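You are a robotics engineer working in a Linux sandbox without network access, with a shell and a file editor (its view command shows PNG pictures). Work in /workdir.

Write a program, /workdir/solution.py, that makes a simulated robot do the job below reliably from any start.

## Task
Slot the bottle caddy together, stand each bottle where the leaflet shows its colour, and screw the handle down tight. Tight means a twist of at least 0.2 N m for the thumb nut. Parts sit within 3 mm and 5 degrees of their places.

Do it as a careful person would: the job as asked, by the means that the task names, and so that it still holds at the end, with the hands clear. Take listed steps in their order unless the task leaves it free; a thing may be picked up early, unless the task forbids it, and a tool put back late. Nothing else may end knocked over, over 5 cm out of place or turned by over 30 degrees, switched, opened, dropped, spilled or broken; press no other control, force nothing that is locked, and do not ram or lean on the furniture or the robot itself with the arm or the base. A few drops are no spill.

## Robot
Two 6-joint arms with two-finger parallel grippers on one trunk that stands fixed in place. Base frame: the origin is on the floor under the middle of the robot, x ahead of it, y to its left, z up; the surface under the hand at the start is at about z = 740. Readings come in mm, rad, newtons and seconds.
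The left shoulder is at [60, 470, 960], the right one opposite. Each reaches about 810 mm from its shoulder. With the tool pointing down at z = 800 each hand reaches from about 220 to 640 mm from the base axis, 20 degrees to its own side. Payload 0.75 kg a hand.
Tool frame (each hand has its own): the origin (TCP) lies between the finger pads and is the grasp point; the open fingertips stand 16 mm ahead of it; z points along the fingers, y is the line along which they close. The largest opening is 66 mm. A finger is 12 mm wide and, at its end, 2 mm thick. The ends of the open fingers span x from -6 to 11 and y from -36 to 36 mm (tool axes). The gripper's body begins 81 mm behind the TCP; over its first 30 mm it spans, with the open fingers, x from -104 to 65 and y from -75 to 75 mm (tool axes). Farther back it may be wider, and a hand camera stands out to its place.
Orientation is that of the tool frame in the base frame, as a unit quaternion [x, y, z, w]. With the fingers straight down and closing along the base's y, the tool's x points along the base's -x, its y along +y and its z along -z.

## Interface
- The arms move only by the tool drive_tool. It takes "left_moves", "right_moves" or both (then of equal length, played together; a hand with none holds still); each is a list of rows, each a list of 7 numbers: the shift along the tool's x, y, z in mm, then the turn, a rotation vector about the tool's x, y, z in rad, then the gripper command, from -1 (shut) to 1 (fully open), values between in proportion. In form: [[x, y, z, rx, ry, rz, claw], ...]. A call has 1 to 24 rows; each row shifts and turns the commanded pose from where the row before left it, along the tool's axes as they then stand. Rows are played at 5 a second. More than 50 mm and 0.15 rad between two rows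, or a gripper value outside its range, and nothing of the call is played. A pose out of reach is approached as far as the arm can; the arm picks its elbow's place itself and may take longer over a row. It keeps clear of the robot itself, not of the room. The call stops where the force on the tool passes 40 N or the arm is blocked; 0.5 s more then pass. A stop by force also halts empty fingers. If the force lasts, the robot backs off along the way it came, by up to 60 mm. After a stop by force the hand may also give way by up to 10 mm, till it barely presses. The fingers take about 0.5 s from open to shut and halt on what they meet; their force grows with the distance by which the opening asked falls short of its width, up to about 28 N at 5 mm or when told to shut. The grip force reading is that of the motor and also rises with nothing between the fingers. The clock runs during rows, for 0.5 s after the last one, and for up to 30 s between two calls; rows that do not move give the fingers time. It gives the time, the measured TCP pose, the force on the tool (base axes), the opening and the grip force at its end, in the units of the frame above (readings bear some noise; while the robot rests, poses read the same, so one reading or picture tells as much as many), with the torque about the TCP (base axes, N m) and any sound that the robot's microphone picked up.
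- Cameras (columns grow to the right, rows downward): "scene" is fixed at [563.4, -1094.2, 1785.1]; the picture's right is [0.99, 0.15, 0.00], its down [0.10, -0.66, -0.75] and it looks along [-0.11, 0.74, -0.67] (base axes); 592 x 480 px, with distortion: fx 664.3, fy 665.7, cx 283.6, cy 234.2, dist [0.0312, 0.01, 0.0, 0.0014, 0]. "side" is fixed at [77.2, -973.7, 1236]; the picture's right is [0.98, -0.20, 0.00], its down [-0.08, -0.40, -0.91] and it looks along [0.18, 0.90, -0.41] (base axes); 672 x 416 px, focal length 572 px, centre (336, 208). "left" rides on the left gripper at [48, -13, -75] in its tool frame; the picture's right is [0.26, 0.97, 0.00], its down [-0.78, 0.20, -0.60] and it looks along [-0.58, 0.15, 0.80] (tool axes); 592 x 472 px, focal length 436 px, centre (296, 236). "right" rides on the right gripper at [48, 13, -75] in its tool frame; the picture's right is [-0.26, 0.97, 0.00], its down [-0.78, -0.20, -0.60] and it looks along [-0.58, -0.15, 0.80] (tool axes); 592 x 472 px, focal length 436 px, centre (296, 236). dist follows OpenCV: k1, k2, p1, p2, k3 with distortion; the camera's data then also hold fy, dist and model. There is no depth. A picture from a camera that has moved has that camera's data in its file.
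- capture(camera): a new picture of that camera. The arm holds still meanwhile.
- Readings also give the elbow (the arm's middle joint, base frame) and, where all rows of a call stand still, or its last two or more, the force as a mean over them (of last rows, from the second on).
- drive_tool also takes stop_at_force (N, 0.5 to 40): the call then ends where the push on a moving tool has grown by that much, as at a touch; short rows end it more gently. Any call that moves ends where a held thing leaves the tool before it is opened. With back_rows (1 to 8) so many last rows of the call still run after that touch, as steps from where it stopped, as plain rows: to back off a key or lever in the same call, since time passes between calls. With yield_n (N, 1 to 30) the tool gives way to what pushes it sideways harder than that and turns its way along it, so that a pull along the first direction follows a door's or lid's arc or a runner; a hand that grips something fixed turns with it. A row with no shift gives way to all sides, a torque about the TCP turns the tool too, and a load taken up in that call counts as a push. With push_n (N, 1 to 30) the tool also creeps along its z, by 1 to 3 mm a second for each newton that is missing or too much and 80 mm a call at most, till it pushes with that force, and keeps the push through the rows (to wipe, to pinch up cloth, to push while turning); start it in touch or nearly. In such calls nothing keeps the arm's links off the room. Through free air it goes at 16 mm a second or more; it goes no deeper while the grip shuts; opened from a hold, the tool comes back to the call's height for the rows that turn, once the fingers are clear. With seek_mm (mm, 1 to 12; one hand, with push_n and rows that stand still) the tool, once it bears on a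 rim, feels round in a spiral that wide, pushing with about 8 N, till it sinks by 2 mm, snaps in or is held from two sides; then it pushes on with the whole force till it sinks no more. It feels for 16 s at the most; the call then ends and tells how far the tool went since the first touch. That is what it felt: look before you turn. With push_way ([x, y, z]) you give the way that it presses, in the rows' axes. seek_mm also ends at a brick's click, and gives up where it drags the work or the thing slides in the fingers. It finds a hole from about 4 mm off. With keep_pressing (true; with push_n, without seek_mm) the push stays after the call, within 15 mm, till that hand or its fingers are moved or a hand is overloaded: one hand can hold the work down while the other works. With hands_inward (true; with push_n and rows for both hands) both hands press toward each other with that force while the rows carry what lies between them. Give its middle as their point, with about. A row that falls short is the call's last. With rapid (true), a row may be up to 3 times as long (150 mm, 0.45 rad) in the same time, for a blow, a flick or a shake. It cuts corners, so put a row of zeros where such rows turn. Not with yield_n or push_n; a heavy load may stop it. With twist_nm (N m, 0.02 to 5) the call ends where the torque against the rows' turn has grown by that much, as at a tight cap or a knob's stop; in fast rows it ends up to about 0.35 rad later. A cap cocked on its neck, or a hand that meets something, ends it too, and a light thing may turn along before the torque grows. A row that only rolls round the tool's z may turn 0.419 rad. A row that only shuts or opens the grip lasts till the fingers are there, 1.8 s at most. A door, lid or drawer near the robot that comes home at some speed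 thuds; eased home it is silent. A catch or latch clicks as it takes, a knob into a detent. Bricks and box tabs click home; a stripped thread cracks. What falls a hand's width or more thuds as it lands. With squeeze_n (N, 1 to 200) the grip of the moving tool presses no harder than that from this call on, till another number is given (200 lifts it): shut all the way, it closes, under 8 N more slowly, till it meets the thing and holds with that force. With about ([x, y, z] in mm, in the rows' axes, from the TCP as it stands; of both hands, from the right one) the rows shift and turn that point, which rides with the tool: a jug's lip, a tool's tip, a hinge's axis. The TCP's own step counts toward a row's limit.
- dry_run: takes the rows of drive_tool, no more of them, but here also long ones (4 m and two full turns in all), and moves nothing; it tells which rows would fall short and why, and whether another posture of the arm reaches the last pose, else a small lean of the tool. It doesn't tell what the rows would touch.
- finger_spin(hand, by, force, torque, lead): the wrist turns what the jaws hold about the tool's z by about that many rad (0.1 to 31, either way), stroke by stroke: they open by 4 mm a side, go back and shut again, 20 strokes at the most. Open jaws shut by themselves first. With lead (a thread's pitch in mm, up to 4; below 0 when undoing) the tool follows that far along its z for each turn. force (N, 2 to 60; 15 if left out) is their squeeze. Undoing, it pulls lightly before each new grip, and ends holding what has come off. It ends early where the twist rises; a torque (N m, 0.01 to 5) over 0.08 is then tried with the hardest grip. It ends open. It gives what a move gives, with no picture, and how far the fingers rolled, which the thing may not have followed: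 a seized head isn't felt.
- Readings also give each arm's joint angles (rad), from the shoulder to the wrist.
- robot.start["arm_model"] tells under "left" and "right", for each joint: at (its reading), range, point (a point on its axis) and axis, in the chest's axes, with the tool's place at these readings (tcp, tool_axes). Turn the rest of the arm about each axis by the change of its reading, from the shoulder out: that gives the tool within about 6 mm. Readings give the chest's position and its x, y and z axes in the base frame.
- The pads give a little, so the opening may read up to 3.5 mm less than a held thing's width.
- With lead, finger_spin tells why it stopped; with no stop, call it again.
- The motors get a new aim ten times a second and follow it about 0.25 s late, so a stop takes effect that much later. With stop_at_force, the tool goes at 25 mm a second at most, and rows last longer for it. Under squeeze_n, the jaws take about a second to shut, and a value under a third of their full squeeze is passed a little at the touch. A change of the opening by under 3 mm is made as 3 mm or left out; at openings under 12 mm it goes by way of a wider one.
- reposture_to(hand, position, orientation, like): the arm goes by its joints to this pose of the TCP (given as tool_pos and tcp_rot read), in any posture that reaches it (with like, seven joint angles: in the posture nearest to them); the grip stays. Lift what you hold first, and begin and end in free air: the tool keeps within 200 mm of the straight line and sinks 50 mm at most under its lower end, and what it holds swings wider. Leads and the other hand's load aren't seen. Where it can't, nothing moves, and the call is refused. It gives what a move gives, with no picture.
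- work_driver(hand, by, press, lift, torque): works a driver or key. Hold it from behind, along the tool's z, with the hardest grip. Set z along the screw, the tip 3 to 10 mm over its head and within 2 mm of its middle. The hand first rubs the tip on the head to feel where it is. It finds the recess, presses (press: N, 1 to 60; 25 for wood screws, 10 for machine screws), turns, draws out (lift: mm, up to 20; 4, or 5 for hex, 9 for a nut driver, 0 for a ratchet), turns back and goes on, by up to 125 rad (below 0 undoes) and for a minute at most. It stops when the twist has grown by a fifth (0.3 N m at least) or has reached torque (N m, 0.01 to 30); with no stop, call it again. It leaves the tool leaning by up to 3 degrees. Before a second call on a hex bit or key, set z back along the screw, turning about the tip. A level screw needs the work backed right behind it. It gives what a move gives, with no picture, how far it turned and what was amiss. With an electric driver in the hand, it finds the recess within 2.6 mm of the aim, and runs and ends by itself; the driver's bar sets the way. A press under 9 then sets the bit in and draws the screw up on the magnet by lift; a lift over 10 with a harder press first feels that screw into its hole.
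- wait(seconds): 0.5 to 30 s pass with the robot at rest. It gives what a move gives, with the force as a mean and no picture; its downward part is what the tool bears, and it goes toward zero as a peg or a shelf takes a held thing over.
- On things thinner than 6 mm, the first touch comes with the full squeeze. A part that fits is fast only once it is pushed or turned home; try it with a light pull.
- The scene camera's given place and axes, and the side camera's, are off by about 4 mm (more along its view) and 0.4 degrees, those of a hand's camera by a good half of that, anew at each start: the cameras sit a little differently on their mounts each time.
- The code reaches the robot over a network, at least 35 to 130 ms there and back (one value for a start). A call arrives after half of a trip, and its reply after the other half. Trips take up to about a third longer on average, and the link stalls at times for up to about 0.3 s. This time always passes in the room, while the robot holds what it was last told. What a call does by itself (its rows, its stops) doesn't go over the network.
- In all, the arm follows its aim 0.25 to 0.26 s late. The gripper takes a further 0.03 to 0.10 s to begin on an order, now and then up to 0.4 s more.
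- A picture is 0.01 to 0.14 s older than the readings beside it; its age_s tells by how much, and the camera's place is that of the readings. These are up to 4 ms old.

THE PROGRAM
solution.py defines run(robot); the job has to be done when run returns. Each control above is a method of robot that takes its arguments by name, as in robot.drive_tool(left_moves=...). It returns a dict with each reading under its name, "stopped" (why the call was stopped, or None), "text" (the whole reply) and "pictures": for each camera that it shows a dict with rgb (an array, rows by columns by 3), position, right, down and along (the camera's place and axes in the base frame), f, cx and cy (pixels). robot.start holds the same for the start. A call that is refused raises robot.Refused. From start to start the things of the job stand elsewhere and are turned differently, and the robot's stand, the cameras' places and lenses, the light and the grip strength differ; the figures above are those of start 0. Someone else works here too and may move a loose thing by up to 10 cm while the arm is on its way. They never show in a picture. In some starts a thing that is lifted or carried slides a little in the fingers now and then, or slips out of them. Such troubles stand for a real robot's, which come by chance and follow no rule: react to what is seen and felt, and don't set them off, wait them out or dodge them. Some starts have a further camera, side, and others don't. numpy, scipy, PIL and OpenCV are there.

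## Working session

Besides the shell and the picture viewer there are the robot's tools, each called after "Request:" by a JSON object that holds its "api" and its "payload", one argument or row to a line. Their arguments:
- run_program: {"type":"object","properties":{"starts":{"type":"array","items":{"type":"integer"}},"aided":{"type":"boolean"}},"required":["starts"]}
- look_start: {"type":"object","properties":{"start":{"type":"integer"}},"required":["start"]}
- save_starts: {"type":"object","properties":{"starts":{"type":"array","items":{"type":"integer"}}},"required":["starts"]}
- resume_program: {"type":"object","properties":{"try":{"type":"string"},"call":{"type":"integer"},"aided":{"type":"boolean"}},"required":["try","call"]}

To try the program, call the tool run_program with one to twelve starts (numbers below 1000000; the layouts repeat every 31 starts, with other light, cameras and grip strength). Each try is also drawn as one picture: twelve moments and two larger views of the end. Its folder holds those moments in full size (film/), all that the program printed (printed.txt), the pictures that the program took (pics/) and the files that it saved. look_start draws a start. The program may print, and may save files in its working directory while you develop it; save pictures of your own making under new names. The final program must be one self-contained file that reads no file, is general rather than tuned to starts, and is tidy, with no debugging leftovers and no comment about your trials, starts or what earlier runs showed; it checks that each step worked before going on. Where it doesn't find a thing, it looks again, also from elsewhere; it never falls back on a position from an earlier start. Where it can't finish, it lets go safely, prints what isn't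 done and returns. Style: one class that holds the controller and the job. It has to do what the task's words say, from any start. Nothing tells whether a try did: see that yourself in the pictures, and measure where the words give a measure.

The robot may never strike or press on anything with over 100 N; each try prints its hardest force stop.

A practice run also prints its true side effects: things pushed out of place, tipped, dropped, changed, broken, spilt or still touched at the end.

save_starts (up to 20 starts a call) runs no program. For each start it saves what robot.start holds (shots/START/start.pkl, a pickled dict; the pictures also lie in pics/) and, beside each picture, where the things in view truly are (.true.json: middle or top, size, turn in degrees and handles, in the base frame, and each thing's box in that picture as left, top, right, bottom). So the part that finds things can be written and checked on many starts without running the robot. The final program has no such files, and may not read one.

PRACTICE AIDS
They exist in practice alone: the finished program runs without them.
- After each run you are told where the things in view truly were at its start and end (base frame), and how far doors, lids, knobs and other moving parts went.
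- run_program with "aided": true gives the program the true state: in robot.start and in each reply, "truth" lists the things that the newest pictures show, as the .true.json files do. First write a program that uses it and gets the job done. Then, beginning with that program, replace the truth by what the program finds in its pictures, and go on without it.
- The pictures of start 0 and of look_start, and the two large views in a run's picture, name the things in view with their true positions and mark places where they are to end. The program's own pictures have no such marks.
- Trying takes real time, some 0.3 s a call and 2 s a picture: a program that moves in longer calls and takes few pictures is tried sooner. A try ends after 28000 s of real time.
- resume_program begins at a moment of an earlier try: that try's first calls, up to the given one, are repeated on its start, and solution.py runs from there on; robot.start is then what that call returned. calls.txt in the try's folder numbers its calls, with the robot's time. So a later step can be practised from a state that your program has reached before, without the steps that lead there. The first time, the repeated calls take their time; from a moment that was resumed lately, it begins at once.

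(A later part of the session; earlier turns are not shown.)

```bash
cd /workdir; cat src/f_motion*; cat dev/dbg.py; cat dev/brief.sh dev/lg.sh
```

```text
    # ------------------------------------------------------------ moving

    def drive(self, hand, aims, turn=0.147, **options):
        """Plays commanded poses as rows, and tells whether all of them were played."""
        arm, rows = self.arms[hand], []
        for aim in aims:
            step = step_between(arm.aim, aim)
            for left in range(int(max(norm(step[:3]) / 49, norm(step[3:]) / turn)) + 1, 0, -1):
                step = step_between(arm.aim, aim) / left
                step = np.r_[step[:3].round(1), step[3:].round(4)]
                arm.aim = arm.aim @ step_pose(step)
                rows.append([*step.tolist(), arm.claw])
        for first in range(0, len(rows), 24):
            self.reading = self.robot.drive_tool(**{f"{hand}_moves": rows[first:first + 24]}, **options)
            if self.reading["stopped"] or "out of reach" in self.reading["text"]:
                self.synchronise(hand)
                self.check_load(hand)
                return False
        return True

    def load(self, hand):
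        return HANDLING[self.arms[hand].held.kind].weight if self.arms[hand].held else 0.0

    def presses(self, hand):
        return norm(self.reading[f"{hand}_contact_force"]) > 10

    def synchronise(self, hand):
        """Makes the commanded pose known where it is in doubt, by sending the arm to where it is."""
        arm, q = self.arms[hand], self.joints(hand)
        aim = forward(shoulder(hand), q - arm.lag + lead(q, 0, load=self.load(hand)))
        arm.aim, arm.goal, arm.way, arm.synced = forward(shoulder(hand), q), q, np.zeros(6), False
        with suppress(self.robot.Refused):
            self.reading = self.robot.reposture_to(
                hand=hand, position=aim[:3, 3].tolist(), orientation=Rotation.from_matrix(aim[:3, :3]).as_quat().tolist(),
                like=list(self.reading[f"{hand}_joint angles"]))
            arm.aim, arm.synced = aim, True

    def follow(self, hand, path, push=None, **options):
        """Leads an arm along true joint angles, allowing for sag and friction, and tells whether it got there.

        With push, the force that the tool is to exert, the move is taken to be in contact.
        """
        arm, aims = self.arms[hand], []
        arm.came_from = self.joints(hand)
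        for q in path:
            q = q - self.error(hand, q)
            arm.way, arm.goal = np.clip(arm.way + (q - arm.goal) / 0.003, -1, 1), q
            ahead = lead(q, arm.way, np.zeros(3) if push is None else push, self.load(hand))
            aims.append(forward(shoulder(hand), q + ahead + arm.way * arm.stick - arm.lag))
        done = self.drive(hand, aims + aims[-1:], **options)
        if done and push is None:
            if (arm.held or self.presses(hand)) and norm((forward(arm.root, path[-1]) - self.tool(hand))[:3, 3]) > 15:
                self.synchronise(hand)
                return False
            self.trim(hand)
        return done

    def trim(self, hand):
        """Learns the sag and the friction of the joints that were being pulled along when an arm came to rest."""
        arm, q = self.arms[hand], self.joints(hand)
        pulled = (np.abs(arm.way) > 0.9) & (((q - arm.came_from) * arm.way > 0.003) | ((arm.goal - q) * arm.way > 0))
        change = (q - arm.goal) * pulled * (0.45 if np.abs(q - arm.came_from).max() < 0.4 else 0.2)
        change *= not self.presses(hand)
        arm.lag = np.clip(arm.lag + 0.6 * change, -0.04, 0.04)
        arm.stick = np.clip(arm.stick - 0.4 * change * arm.way, -0.008, 0.012)
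        arm.goal = q

    def move(self, hand, targets, step=15.0, push=None, **options):
        """Takes the tool along straight lines to a pose or through several, by about step in each row."""
        arm = self.arms[hand]
        poses = [self.tool(hand, arm.goal), *np.reshape(targets, (-1, 4, 4))]
        marks = np.cumsum([0, *(stride(*pair) + 1e-6 for pair in zip(poses, poses[1:]))])
        parts = np.interp(eased(marks[-1] / step) * marks[-1], marks, range(len(poses))).clip(0, len(poses) - 1.000001)
        path = [blend(*poses[int(part):int(part) + 2], part % 1) for part in parts]
        return self.follow(hand, [inverse(arm.root, tool) for tool in path], push, **options)

    def roll(self, hand, angle, step=0.4, **options):
        """Turns the last joint alone to an angle, by about step in each row, and tells whether it got there."""
        arm = self.arms[hand]
        aims = [arm.aim @ pose(yaw=part * (angle - arm.goal[5])) for part in eased(abs(angle - arm.goal[5]) / step)]
        done = self.drive(hand, aims, 0.41, **options)
        if done:
            arm.goal = np.r_[self.joints(hand)[:5], angle]
        return done

    def set_claw(self, hand, width):
        arm, claw = self.arms[hand], 2 * width / OPENING - 1
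        if arm.claw != claw:
            arm.claw = claw
            self.drive(hand, [arm.aim] * 2)

    def obstacles(self, but=()):
        return [(shape_of("room"), np.eye(4), -5)] + [(thing.shape, self.where(thing), 0) for thing in self.known()
                                                      if thing.parent not in HANDS and thing not in but]

    def laden(self, hand, q, width=None):
        """The parts of an arm beyond the elbow at true joint angles, with its load, or empty at some width."""
        arm = self.arms[hand]
        parts = arm_parts(hand, arm.root, q, width or self.width(hand))[1:]
        return [*parts, (arm.held.shape, parts[-1][1] @ arm.held.local)] if arm.held and not width else parts

    def room(self, hand, q, obstacles, enough, width=None):
        """The clearance, up to enough, of a laden arm. The robot keeps clear of its body by the angles that it reads."""
        as_read = arm_parts(hand, shoulder(hand), q - self.arms[hand].offset, width or self.width(hand))[1:]
        return clearance(self.laden(hand, q, width), obstacles, clearance(as_read, [(shape_of("room"), np.eye(4), 14)], enough))

    def waypoints(self, hand, start, goal):
        """Postures above the direct way and nearer to the shoulder, through which a route may lead."""
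        arm, nodes = self.arms[hand], []
        for part in (0, 0.33, 0.67, 1):
            tool = forward(arm.root, start + part * (goal - start))
            if arm.held and arm.held.kind in BOTTLES:
                tool[:3, :3] = (pose(yaw=heading(tool @ arm.held.local)) @ inv(arm.held.local))[:3, :3]
            inward = unit((arm.root - tool)[:2, 3])
            for rise, back in product((0, 45, 100, 170, 260), (0, 40, 100, 190)):
                nodes.append(inverse(arm.root, pose(*back * inward, rise) @ tool))
        return [q for q in nodes if slack(q) > 0.03]

    def route(self, hand, goal, berth):
        """Postures between which straight moves of the joints lead to the goal, clear of all things.

        Away from its ends the route keeps the given berth, and it never dips much below them.
        """
        arm = self.arms[hand]
        start = self.true_joints(hand, arm.goal)
        lowest = min(carry(at, shape.corners)[:, 2].min() for q in (start, goal) for shape, at in self.laden(hand, q))
        obstacles = [(shape_of("table"), np.eye(4), np.clip(lowest - TABLE - 60, 0, 230)), *self.obstacles(),
                     *((shape, at, 18) for shape, at in self.parts(OTHER[hand]))]
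        ends = [(forward(arm.root, q)[:3, 3], self.room(hand, q, obstacles, 30)) for q in (start, goal)]
        bottle = arm.held and arm.held.kind in BOTTLES
        slant = bottle and max(tilt(forward(arm.root, q) @ arm.held.local) for q in (start, goal)) + 12 * DEG
        far = max(arm.reach, *(outreach(arm.root, forward(arm.root, q)) for q in (start, goal))) + 5

        def clear(q):
            tool = forward(arm.root, q)
            if bottle and (tilt(tool @ arm.held.local) > slant or outreach(arm.root, tool) > far):
                return False
            need = min(berth, *(gap - 3 + (berth / 70) ** 2 * norm(tool[:3, 3] - place) for place, gap in ends))
            return self.room(hand, q, obstacles, need) >= need

        def passable(first, second):
            count = int(self.span(hand, first, second) / 14) + 2
            return all(clear(first + (second - first) * k / count) for k in self.rng.permutation(count - 1) + 1)
        if ends[1][1] < 0 or slack(goal) < -0.05:
            return None
        if passable(start, goal):
            return [start, goal]
        nodes = [start, goal, *filter(clear, self.waypoints(hand, start, goal))]
        costs = np.array([[norm((first - second) * [5, 5, 4, 2, 2, 1]) + 1 for first in nodes] for second in nodes])
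        checked = set()
        while len(checked) < 400:
            before, path = dijkstra(costs, indices=1, return_predecessors=True)[1], [0]
            while path[-1] not in (1, -9999):
                path.append(before[path[-1]])
            if path[-1] != 1:
                break
            for edge in set(zip(path, path[1:])) - checked:
                checked.add(edge)
                if not passable(nodes[edge[0]], nodes[edge[1]]):
                    costs[edge] = costs[edge[::-1]] = np.inf
                    break
            else:
                return [nodes[index] for index in path]
        return None

    def span(self, hand, first, second):
        """About how far the hand goes between two postures, its turn included."""
        tools = [forward(self.arms[hand].root, first + part * (second - first)) for part in (0, 0.5, 1)]
        return stride(*tools[:2]) + stride(*tools[1:])

    def try_travel(self, hand, target):
        """Takes the tool to a pose through free air, and tells whether there is a way."""
        arm = self.arms[hand]
        if not arm.synced:
            self.synchronise(hand)
        goal = inverse(arm.root, target)
        path = self.route(hand, goal, 22) or self.route(hand, goal, 10) or []
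        for first, second in zip(path, path[1:]):
            arm.way_out = None
            parts = eased(self.span(hand, first, second) / (18 if self.load(hand) > 1 else 28 if arm.held else 42))
            if not self.follow(hand, [first + part * (second - first) for part in parts]):
                raise RuntimeError(f"the {hand} arm was stopped on its way")
        return bool(path)

    def travel(self, hand, target):
        if not self.try_travel(hand, target):
            raise RuntimeError(f"the {hand} arm finds no clear way")

    def rest(self, hand):
        target = pose(250, 450 * SIDE[hand], 1100) @ pointing(0)
        if norm(step_between(self.tool(hand), target) * IN_MM) > 40:
            self.try_travel(hand, target)

    def vantages(self, hand, sights, beside=(), distances=(240, 320, 400), leans=(-20, 0, 20, 40)):
        """Tool poses from which a camera learns most about things at given poses, the best first."""
        arm, view, options = self.arms[hand], self.blank_view(hand, None), []
        view.parts += beside
        obstacles = [(shape_of("table"), np.eye(4), 20), *self.obstacles(), *((shape, at, 18) for shape, at in view.parts)]
        sights = [(thing.shape, at, self.scenery(view, [thing])) for thing, at in sights]
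        target = carry(sights[0][1], sights[0][0].middle)
        for yaw, lean, away in product(range(0, 360, 15), leans, distances):
            tool = pointing(yaw * DEG, lean * DEG)
            eye = tool @ arm.eye
            tool[:3, 3] = target - away * (eye[:3, 2] - 0.15 * eye[:3, 1]) - eye[:3, 3]
            q, back = inverse(arm.root, tool), inv(tool @ arm.eye)
            if slack(q) > 0.15 and self.room(hand, q, obstacles, 30) >= 30:
                doubt = 0.1 * awkwardness(q)
                for shape, at, scenery in sights:
                    blockers = [(other, back @ place, margin) for other, place, margin in scenery]
                    gain = in_picture(view, *edge_samples(view, shape, back @ at, blockers), back @ at)[2] / IN_MM
                    doubt += np.trace(inv(0.03 * gain.T @ gain + np.eye(6) / 9))
                options.append((doubt, tool))
        return [tool for _, tool in sorted(options, key=lambda option: option[0])]

    def face(self, hand, sights, **options):
        """Takes a free hand to where it sees some things well, and tells whether there is such a place."""
        self.set_claw(hand, OPENING)
        return any(self.try_travel(hand, tool) for tool in self.vantages(hand, sights, **options)[:4])
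import pickle, io, time, zlib, base64, traceback
np.set_printoptions(precision=1, suppress=True, linewidth=200, legacy='1.25')
KINDS = ("frame", "stand", "leaflet", *BOARDS, *BOTTLES, "handle", "nut")
class Pk(pickle.Pickler):
    def persistent_id(s, o):
        if isinstance(o, SimpleNamespace) and hasattr(o, 'planes'): return [k for k in KINDS if shape_of(k) is o][0]
class Un(pickle.Unpickler):
    def persistent_load(s, k): return shape_of(k)
def freeze(c):
    b = io.BytesIO(); d = {k: v for k, v in vars(c).items() if k in ('rng', 'covariance', 'arms', 'things', 'frame', 'stand', 'leaflet', 'cells', 'table', 'site', 'seats', 'snags', 'venture')}
    d['reading'] = {k: v for k, v in c.reading.items() if k not in ('pictures', 'arm_model', 'truth')}
    Pk(b).dump(d); return zlib.compress(b.getvalue())
def thaw(c, b): vars(c).update(Un(io.BytesIO(zlib.decompress(b))).load())
class Spy:
    def __init__(s, robot):
        s.robot, s.start, s.Refused, s.n, s.out, s.pic, s.truth = robot, robot.start, robot.Refused, 0, open('log.txt', 'w'), None, None
    def say(s, *a): print(f'[{s.n}]', *a, file=s.out, flush=True)
    def __getattr__(s, name):
        def call(**k):
            r = getattr(s.robot, name)(**k); s.n += 1
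            if name == 'capture': s.pic = r['pictures'][k['camera']]; s.truth = r.get('truth')
            else:
                h = k.get('hand') or ('left' if 'left_moves' in k else 'right')
                extra = [l for l in r['text'].split('\n') if not l.startswith(('left_', 'right_', 't:', 'chest', 'left joints', 'right joints', 'stops so', 'stopped in'))]
                s.say('   ', name[:6], h[0], len(k.get(h + '_moves', [])), {a: b for a, b in k.items() if a not in ('left_moves', 'right_moves', 'hand', 'position', 'orientation', 'like')} or '',
                      f"t{r['t']:.0f}", np.array(r[h + '_tool_pos']), 'F', np.array(r[h + '_contact_force']), 'Mz', r[h + '_moment'][2], 'g', r[h + '_grip_force'], 'w', r[h + '_width'], 'STOP ' + str(r['stopped']) if r['stopped'] else '', ' | '.join(extra)[:400])
            return r
        return call
class Debug(Caddy):
    def __init__(s, robot):
        robot = Spy(robot)
        if RESUME: now = robot.start; robot.start = pickle.loads(base64.b64decode(RESUME[0])); robot.n = RESUME[2]
        Caddy.__init__(s, robot)
        if RESUME: thaw(s, base64.b64decode(RESUME[1])); s.reading = {**s.reading, **now}
        s.say = s.robot.say; s.looks = open('looks.pkl', 'wb'); s.count = 0; s.notes = []
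        pickle.dump({k: v for k, v in robot.start.items() if k != 'pictures'} | {'pictures': {h: {**p, 'rgb': p['rgb'][:, :, :0]} for h, p in robot.start['pictures'].items() if h in HANDS}}, s.looks)
    def drive(s, hand, aims, *p, **k):
        q0 = s.joints(hand); ok = Caddy.drive(s, hand, aims, *p, **k); a = s.arms[hand]
        with open('moves.pkl', 'ab') as f: pickle.dump(dict(call=s.robot.n, hand=hand, q0=q0, q=s.joints(hand), cmd=np.array([inverse(shoulder(hand), x) for x in aims]), goal=a.goal, way=a.way, lag=a.lag, held=a.held and a.held.kind, ok=ok, F=s.reading[hand + '_contact_force'], push=s.pushing), f)
        return ok
    pushing = 'claw'
    def follow(s, hand, path, push=None, **k):
        s.pushing = push; r = Caddy.follow(s, hand, path, push, **k); s.pushing = 'claw'; return r
    def snap(s, hand):
        state = freeze(s); v = Caddy.snap(s, hand); p = s.robot.pic
        pickle.dump(dict(hand=hand, call=s.robot.n, state=state, truth=s.robot.truth, pic={**p, 'rgb': cv2.imencode('.png', p['rgb'])[1]}), s.looks); s.looks.flush()
        v.number = s.count; s.count += 1; return v
    def look(s, hand):
        before = {t.slot: s.where(t) for t in s.known()}; s.notes = []; v = Caddy.look(s, hand); held = [a.held for a in s.arms.values() if a.held]
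        s.say(f'  look#{v.number} {hand[0]}', ' '.join(s.notes), '| moved', [f"{t.kind[:3]}{step_between(before[t.slot], s.where(t)) * IN_MM}" for t in s.known() if t.slot in before and (t in held or norm(step_between(before[t.slot], s.where(t)) * IN_MM) > 2.5)]); return v
    def compare(s, v, t, *a, **k):
        r = Caddy.compare(s, v, t, *a, **k)
        if r and (s.last is None or r.fit > s.last.fit): s.last = r
        return r
    last = None
    def study(s, v, t):
        s.last = None; ok = Caddy.study(s, v, t)
        if s.last and (s.last.count > 40 or ok): s.notes.append(f"{'' if ok else '!'}{t.kind[:3]}{100 * s.last.fit:.0f}/{100 * s.last.colour:.0f}")
        return ok
    def misfit(s, t, at):
        r = Caddy.misfit(s, t, at); s.say('  misfit', t.kind, f'h{at[2, 3] - 740:.0f}', np.array(r), f'tilt {tilt(s.where(t)) / DEG:.1f}'); return r
def traced(name):
    def method(s, *a, **k):
        def show(x):
            if hasattr(x, 'grip'): return f"{x.thing.kind}{x.thing.slot} {x.hand} lean{np.degrees(np.arcsin(np.clip(norm(x.grip[:2, 2]), 0, 1))):.0f} cost{x.cost:.0f} at{s.where(x.thing)[:2, 3]}"
            if hasattr(x, 'kind'): return f"{x.kind}{s.where(x)[:3, 3] if x.local is not None else ''}"
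            return x if isinstance(x, str) else ''
        s.say(name.upper(), *map(show, a))
        if name in ('recover', 'fill', 'park', 'drag', 'screw', 'deliver', 'make_workplace', 'centre'): open(f'state_{s.robot.n}_{name}.bin', 'wb').write(freeze(s))
        try: r = getattr(Caddy, name)(s, *a, **k)
        except RuntimeError as e: s.say(name, 'RAISED', e); raise
        if name == 'twist': TW.append(r)
        if r is not None: s.say(name, '->', r)
        return r
    if hasattr(Caddy, name): setattr(Debug, name, method)
for name in ('survey', 'fill', 'park', 'pick', 'deliver', 'drag', 'stand_up', 'find', 'screw', 'make_workplace', 'centre', 'recover', 'twist'): traced(name)
def report(c):
    c.robot.capture(camera='scene'); T = c.robot.truth
    out = []
    for seat in c.seats:
        if seat.thing and seat.kind in BOTTLES:
            e = (seat.thing.local - seat.local)[:2, 3]; x = f'{e[0]:.1f},{e[1]:.1f}'
            if T:
                f = [t for t in T if 'frame' in t['name']][0]; F = pose(*f['centre'][:2], 740, heading(c.where(c.frame)) + wrap(f['yaw'] * DEG - heading(c.where(c.frame)), np.pi))
                d = min(((carry(inv(F), t['centre']) - seat.local[:3, 3])[:2] for t in T if seat.kind in t['name']), key=norm, default=[99, 99]); x += f'|{d[0]:.1f},{d[1]:.1f}'
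            out.append(x)
    print('bottles', '  '.join(out), 'twists', TW)
TW = []
def run(robot):
    c = Debug(robot); t0 = time.process_time()
    try: MAIN(c)
    except Exception as e: t = '/'.join(f'{f.name}:{f.lineno}' for f in traceback.extract_tb(e.__traceback__)[2:] if f.name != 'method') + ' ' + repr(e); print(t); c.say(t)
    finally:
        open('state_end.bin', 'wb').write(freeze(c)); report(c); print('calls', c.robot.n, 'looks', c.count, 'cpu', round(time.process_time() - t0))
MAIN = lambda c: c.work()
RESUME = None
W=150 bash /workdir/dev/lg.sh $1 ${2:-0} 9000 | grep -v "look#" | grep -v "\] [lr] .* w [0-9.]* $" | grep -v -- "-> True" | awk '/misfit/{printf "%s ", $0; next} {print ""; print}' | sed 's/\[[0-9]*\] misfit [a-z]* //g; s/ tilt /t/g' | grep -v '^$' | cut -c1-700 | head -${3:-300}
# lg.sh run [from-call [lines]]
awk -v f=${2:-0} '{n=substr($1,2)+0} n>=f' /workdir/runs/$1*/log.txt | sed 's/ \+/ /g; s/drive_ //; s/\[ /[/g' | cut -c1-${W:-230} | head -${3:-200}
```

```bash
cd /workdir; cat src/b_shapes*
```

```text
# ---------------------------------------------------------------- shapes

def prism(outline, axis, low, high):
    outline = np.array(outline, float)
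    return np.vstack([np.insert(outline, axis, low, 1), np.insert(outline, axis, high, 1)])


def box(x0, x1, y0, y1, z0, z1):
    return prism([(x0, y0), (x1, y0), (x1, y1), (x0, y1)], 2, z0, z1)


def ring(x, y, radius, z, count):
    angle = np.arange(count) * 2 * np.pi / count
    return np.c_[x + radius * np.cos(angle), y + radius * np.sin(angle), np.full(count, z)]


def facets(corners):
    planes = ConvexHull(corners).equations
    return planes[np.unique(planes.round(4) + 0.0, axis=0, return_index=True)[1]]


def depths(planes, points):
    """Signed distance, never too large, from each point to the nearest of some convex pieces."""
    return (planes[:, :, :3] @ points.T + planes[:, :, 3:]).max(1).min(0)


def solid(pieces=(), turned=(), rims=(), step=3.0, grain=11.0):
    """A shape of convex pieces, turned parts (x, y, profile of radius and height) and sharp rims.

    It holds planes for hiding and clearance, samples of its edges and outlines, and skin points.
    """
    rng = np.random.default_rng(0)
    frusta, outline = [], []
    for x, y, profile in turned:
        for (r0, z0), (r1, z1) in zip(profile, profile[1:]):
            if z1 > z0:
                frusta.append(np.vstack([ring(x, y, r0, z0, 12), ring(x, y, r1, z1, 12)]))
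                count = round(np.hypot(r1 - r0, z1 - z0) / step)
                outline += [(x, y, r0 + (r1 - r0) * part, z0 + (z1 - z0) * part, (r0 - r1) / (z1 - z0))
                            for part in (np.arange(count) + 0.5) / max(count, 1)]
    hulls = [*pieces, *frusta]
    planes = [facets(corners) for corners in hulls]
    points, ways = [np.zeros((0, 3))], [np.zeros((0, 3))]
    for corners, faces in zip(pieces, planes):
        on = np.abs(corners @ faces[:, :3].T + faces[:, 3]) < 1e-4
        for i, j in zip(*np.nonzero(np.triu(on.astype(int) @ on.T >= 2, 1))):
            count = int(norm(corners[j] - corners[i]) / step)
            points.append(corners[i] + np.outer(np.arange(count) + 0.5, corners[j] - corners[i]) / max(count, 1))
            ways.append(np.tile(unit(corners[j] - corners[i]), (count, 1)))
    most = max(map(len, planes))
    planes = np.array([np.resize(faces, (most, 4)) for faces in planes])
    points, ways = np.vstack(points), np.vstack(ways)
    side = unit(np.cross(ways, [0.3, 0.5, 0.81]))
    buried = [depths(planes, points + 0.3 * (side * np.cos(a) + np.cross(ways, side) * np.sin(a))) < 1e-6
              for a in np.arange(0, 360, 10) * DEG]
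    sharp = np.mean(buried, 0) < 0.45
    points, ways = points[sharp], ways[sharp]
    for x, y, radius, z in rims:
        circle = ring(x, y, radius, z, max(12, int(2 * np.pi * radius / step)))
        points, ways = np.vstack([points, circle]), np.vstack([ways, unit(np.cross(UP, circle - [x, y, z]))])
    skin = []
    for corners in hulls:
        triangles = corners[ConvexHull(corners).simplices]
        areas = norm(np.cross(triangles[:, 1] - triangles[:, 0], triangles[:, 2] - triangles[:, 0]), axis=1) / 2
        chosen = np.searchsorted(np.cumsum(areas), np.arange(grain ** 2 / 2, areas.sum(), grain ** 2))
        skin.append(np.einsum("nk,nki->ni", rng.dirichlet([1, 1, 1], len(chosen)), triangles[chosen]))
    corners = np.vstack(hulls)
    middle = (corners.min(0) + corners.max(0)) / 2
    skin = rng.permutation(np.vstack(skin))
    return SimpleNamespace(planes=planes, points=points, ways=ways, outline=np.reshape(outline, (-1, 5)), skin=skin,
                           hulls=hulls, corners=corners, low=corners.min(0), high=corners.max(0), middle=middle,
                           radius=norm(corners - middle, axis=1).max(), paints=[], halo=[], round=not pieces,
                           feelers=np.vstack([skin, corners, points[::max(1, int(grain / step))]]))


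def painted(shape, *paints, halo=()):
    """Adds colour probes, each a paint with the heights between which it lies, and points that lack the first."""
    shape.halo = halo
    for name, low, high in paints:
        points = shape.middle + 0.9 * (shape.skin - shape.middle) if shape.radius < 40 else shape.skin
        shape.paints.append((name, points[(points[:, 2] >= low) & (points[:, 2] <= high)][:60]))
    return shape


FEET, FLOOR, CLEAT_TOP, WALL_TOP, THREAD_TOP, STUD_TOP, STUD_X = 3.3, 11.3, 75.8, 165.0, 185.6, 188.0, 111.0
CELL, BOARD_HEIGHT, HANDLE_HEIGHT, NUT_HEIGHT = 68.0, 62.0, 14.5, 14.0
HANDLE_TOP = WALL_TOP + HANDLE_HEIGHT
STAND_PITCH, STAND_FLOOR = 38.0, 8.0
STAND_SLOTS = [pose(0, place * STAND_PITCH, STAND_FLOOR) for place in range(-2, 3)]
BOARDS = ("middle", "side", "cross")
BOTTLES = {"cider": "yellow", "bitter": "red", "ginger": "blue"}
ROUND = (*BOTTLES, "nut")
# The pose of a bottle that lies on its side, from the point under its middle.
FALLEN = pose(-72, 0, 27.5, pitch=np.pi / 2)
# The caps in the leaflet's view from above, row by row, in the frame of the sheet's lower edge.
DOTS = np.array([(0.5 * up, y, 1 + 0.866 * up) for up in (61, 32) for y in (-99, -128, -157)])


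def frame_shape():
    pieces = [box(-117, 117, -82, 82, FEET, FLOOR)]
    gable = [(-82, FLOOR), (82, FLOOR), (82, CLEAT_TOP), (18, WALL_TOP), (-18, WALL_TOP), (-82, CLEAT_TOP)]
    for end in (-1, 1):
        pieces.append(prism(gable, 0, end * 105, end * 117))
        for side, (a, b) in product((-1, 1), ((3.4, CELL - 3.4), (CELL + 3.4, 82))):
            cleat = np.vstack([box(99, 105, a, b, FLOOR, CLEAT_TOP - 4),
                               box(101.1, 105, a + 2.5, b - 2.5, CLEAT_TOP, CLEAT_TOP)[:4]])
            pieces.append(cleat * [end, side, 1])
    studs = [(end * STUD_X, 0, [(2.9, WALL_TOP), (2.9, STUD_TOP - 4), (2.2, STUD_TOP)]) for end in (-1, 1)]
    return painted(solid(pieces, studs, grain=14), ("wood", 0, WALL_TOP))


def board_shape(kind):
    """A board with its origin under its middle. Cross boards are slotted from below, others from above."""
    cross = kind == "cross"
    half, slots = (81.8, (-CELL, 0, CELL)) if cross else (104.4, (-CELL / 2, CELL / 2))
    cuts = [-half, *(slot + way * 3.65 for slot in slots for way in (-1, 1)), half]
    outlines = [[(a + 2.4, 62), (b - 2.4, 62), (b, 59.3), (b, 30.6), (a, 30.6), (a, 59.3)]
                for a, b in zip(cuts[::2], cuts[1::2])]
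    outlines.append([(-half, 30.6), (half, 30.6), (half, 2.6), (half - 2.4, 0), (2.4 - half, 0), (-half, 2.6)])
    pieces = [prism([(x, BOARD_HEIGHT - z if cross else z) for x, z in outline], 1, -3, 3) for outline in outlines]
    return painted(solid(pieces), ({"cross": "brown", "side": "green", "middle": "wood"}[kind], 40, 60))


def stand_shape():
    ribs = [box(-70, 70, k * STAND_PITCH + side * 3.75, k * STAND_PITCH + side * 9.75, STAND_FLOOR, 22)
            for k in range(-2, 3) for side in (-1, 1)]
    return painted(solid([box(-70, 70, -92, 92, 0, STAND_FLOOR), *ribs], grain=25), ("brown", 4, 23))


def bottle_shape(kind):
    core = [(25.5, 0), (27.8, 4), (28, 88), (24, 101), (14.5, 117), (12, 128), (12, 138.4), (14.9, 138.4),
            (13.4, 143.7), (12, 144.9)]
    rims = [(0, 0, 27.9, 3.4), (0, 0, 15, 138.4), (0, 0, 13.5, 143.8), (0, 0, 12.1, 145)]
    shape, heights = solid([], [(0, 0, core)], rims, 2.4, 9), np.r_[4:86:3, 86:126, 126:137:2]
    glass = PchipInterpolator([4, 84, 92, 98, 104, 110, 116, 122, 128, 137],
                              [27.9, 28.3, 27.2, 26.1, 23, 19.6, 16.2, 14, 13.2, 12.4])
    shape.outline = np.c_[np.zeros((len(heights), 2)), glass(heights), heights, -glass(heights, 1)]
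    return painted(shape, (BOTTLES[kind], 139, 146), (kind, 80, 115), halo=ring(0, 0, 27, 141, 12))


@cache
def shape_of(kind):
    if kind in BOTTLES:
        return bottle_shape(kind)
    if kind in BOARDS:
        return board_shape(kind)
    if kind == "handle":
        holes = [(end * STUD_X, 0, 3.7, z) for end in (-1, 1) for z in (0, HANDLE_HEIGHT)]
        halo = np.array(list(product(range(-110, 111, 44), (-30, 30), [7])))
        return painted(solid([box(-124, 124, -12, 12, 0, HANDLE_HEIGHT)], rims=holes), ("wood", 1, 16), halo=halo)
    if kind == "nut":
        rims = [(0, 0, 11.95, NUT_HEIGHT), (0, 0, 3.25, NUT_HEIGHT), (0, 0, 13, 12.8), (0, 0, 13, 5.2)]
        shape = solid([], [(0, 0, [(7, 0), (7, 5.2), (12.9, 5.2), (12.9, 12.8), (11.9, NUT_HEIGHT)])], rims, 1.5, 6)
        shape.outline = shape.outline[shape.outline[:, 4] == 0]
        return painted(shape, ("brass", 5, 15), halo=ring(0, 0, 26, 9, 12))
    if kind == "leaflet":
        return solid([prism([(0, 0), (150, 263), (153, 261), (3, 0)], 1, -210, 210)], step=6, grain=40)
    if kind == "room":
        housings = [box(-20, 148, side * 382, side * 558, 833, 995) for side in (-1, 1)]
        return solid([box(-200, 175, -800, 800, 500, 835), *housings], step=2000, grain=500)
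    if kind == "table":
        return solid([box(0, 1000, -900, 900, 500, TABLE - 4)], step=2000, grain=500)
    if kind == "berth":
        return solid([box(-117, 117, -82, 82, 0, 1)], step=5, grain=9)
    return {"frame": frame_shape, "stand": stand_shape}[kind]()


def joined(parts):
    """One shape of several that have flat faces, each given with its pose."""
    whole = solid([carry(at, hull) for shape, at in parts for hull in shape.hulls], step=4, grain=40)
    whole.paints = [(name, carry(at, points[:20])) for shape, at in parts for name, points in shape.paints]
    return whole


@cache
def finger_shape(side):
    """A finger with its pad in the plane y = 0, and the edges of it that its own camera sees."""
    def section(z, x0, x1, y0, y1):
        return box(x0, x1, side * y0, side * y1, z, z)[:4]
    waist, heel = section(-12, -12, 14, 0, 14), section(-50, -25, 22, 6, 30)
    shape = solid([np.vstack([section(16, -2, 8.5, 0, 2.5), waist]), np.vstack([waist, heel]),
                   np.vstack([heel, section(-81, -18, 18, 8, 30)])], step=8, grain=12)
    lines = [((8.554, 2.94, 14), (15.853, 18.403, -22), 24), ((-2.246, 0.109, 14), (-17.305, 4.27, -28), 24),
             ((4, -0.087, 15.857), (-3, -0.029, 15.62), 6)]
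    shape.marks = np.vstack([np.linspace(a, b, count) for a, b, count in lines]) * [1, side, 1]
    shape.mark_ways = unit(np.vstack([[np.subtract(b, a)] * count for a, b, count in lines]) * [1, side, 1])
    return shape


@cache
def arm_shapes(hand):
    """Upper arm, forearm, wrist and gripper body, in the frames that links() gives."""
    y = -13 * SIDE[hand]
    gripper = [box(-20, 18, -75, 75, -102, -76), box(-26, 22, -26, 26, -150, -102),
               box(-106, -26, -25, 25, -142, -94), box(18, 65, y - 12, y + 12, -94, -71)]
    return [solid(pieces, step=grain, grain=grain) for pieces, grain in (
        ([box(-70, 30, -35, 35, 0, 330)], 60), ([box(-25, 25, -35, 35, -25, 300)], 30),
        ([box(-28, 28, -32, 32, -25, 50)], 20), (gripper, 14))]


def arm_parts(hand, root, q, width):
    """The shapes of an arm with their poses, the two fingers and the gripper's body last."""
    frames, shapes = links(root, q), arm_shapes(hand)
    fingers = [(finger_shape(side), frames[5] @ pose(y=side * width / 2)) for side in (-1, 1)]
    return [*zip(shapes, (frames[1], frames[2], frames[4])), *fingers, (shapes[3], frames[5])]


def hides(shape, points, eye, margin=-0.08):
    """Which points the shape hides from the eye, all given in the shape's own frame."""
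    ray = eye - points
    along = np.clip(((shape.middle - points) * ray).sum(1) / (ray * ray).sum(1), 0, 1)
    hidden = norm(points + along[:, None] * ray - shape.middle, axis=1) < shape.radius + 2
    if hidden.any():
        near = shape.planes[:, :, :3] @ points[hidden].T + shape.planes[:, :, 3:] - margin
        far = (shape.planes[:, :, :3] @ eye + shape.planes[:, :, 3] - margin)[:, :, None]
        crossing = near / (near - far + 1e-12)
        enter = np.where(near > 0, np.where(far > 0, 2, crossing), 0).max(1)
        leave = np.where((far > 0) & (near <= 0), crossing, 1).min(1)
        hidden[hidden] = (enter < leave).any(0)
    return hidden


def distance(shape, at, points, enough):
    """The least distance from points to a shape at a pose, up to enough."""
    local = (points - at[:3, 3]) @ at[:3, :3]
    bounds = np.maximum(shape.low - local, local - shape.high).max(1)
    close = bounds < max(enough, 0)
    return min(enough, np.maximum(depths(shape.planes, local[close]), bounds[close]).min()) if close.any() else enough


def clearance(parts, obstacles, enough=50.0):
    """The least distance, up to enough, from parts (shape, pose) to obstacles (shape, pose, allowance)."""
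    middles = np.array([carry(at, shape.middle) for shape, at in parts])
    radii = np.array([shape.radius for shape, _ in parts])
    feelers = [carry(at, shape.feelers) for shape, at in parts]
    least = enough
    for shape, at, allowance in obstacles:
        local = (middles - at[:3, 3]) @ at[:3, :3]
        gaps = norm(np.maximum(np.maximum(shape.low - local, local - shape.high), 0), axis=1) - radii
        for index in np.nonzero(gaps - allowance < least)[0]:
            gap = distance(shape, at, feelers[index], least + allowance)
            if gap < 20:
                gap = distance(*parts[index], carry(at, shape.corners), gap)
            least = gap - allowance
    return least
```

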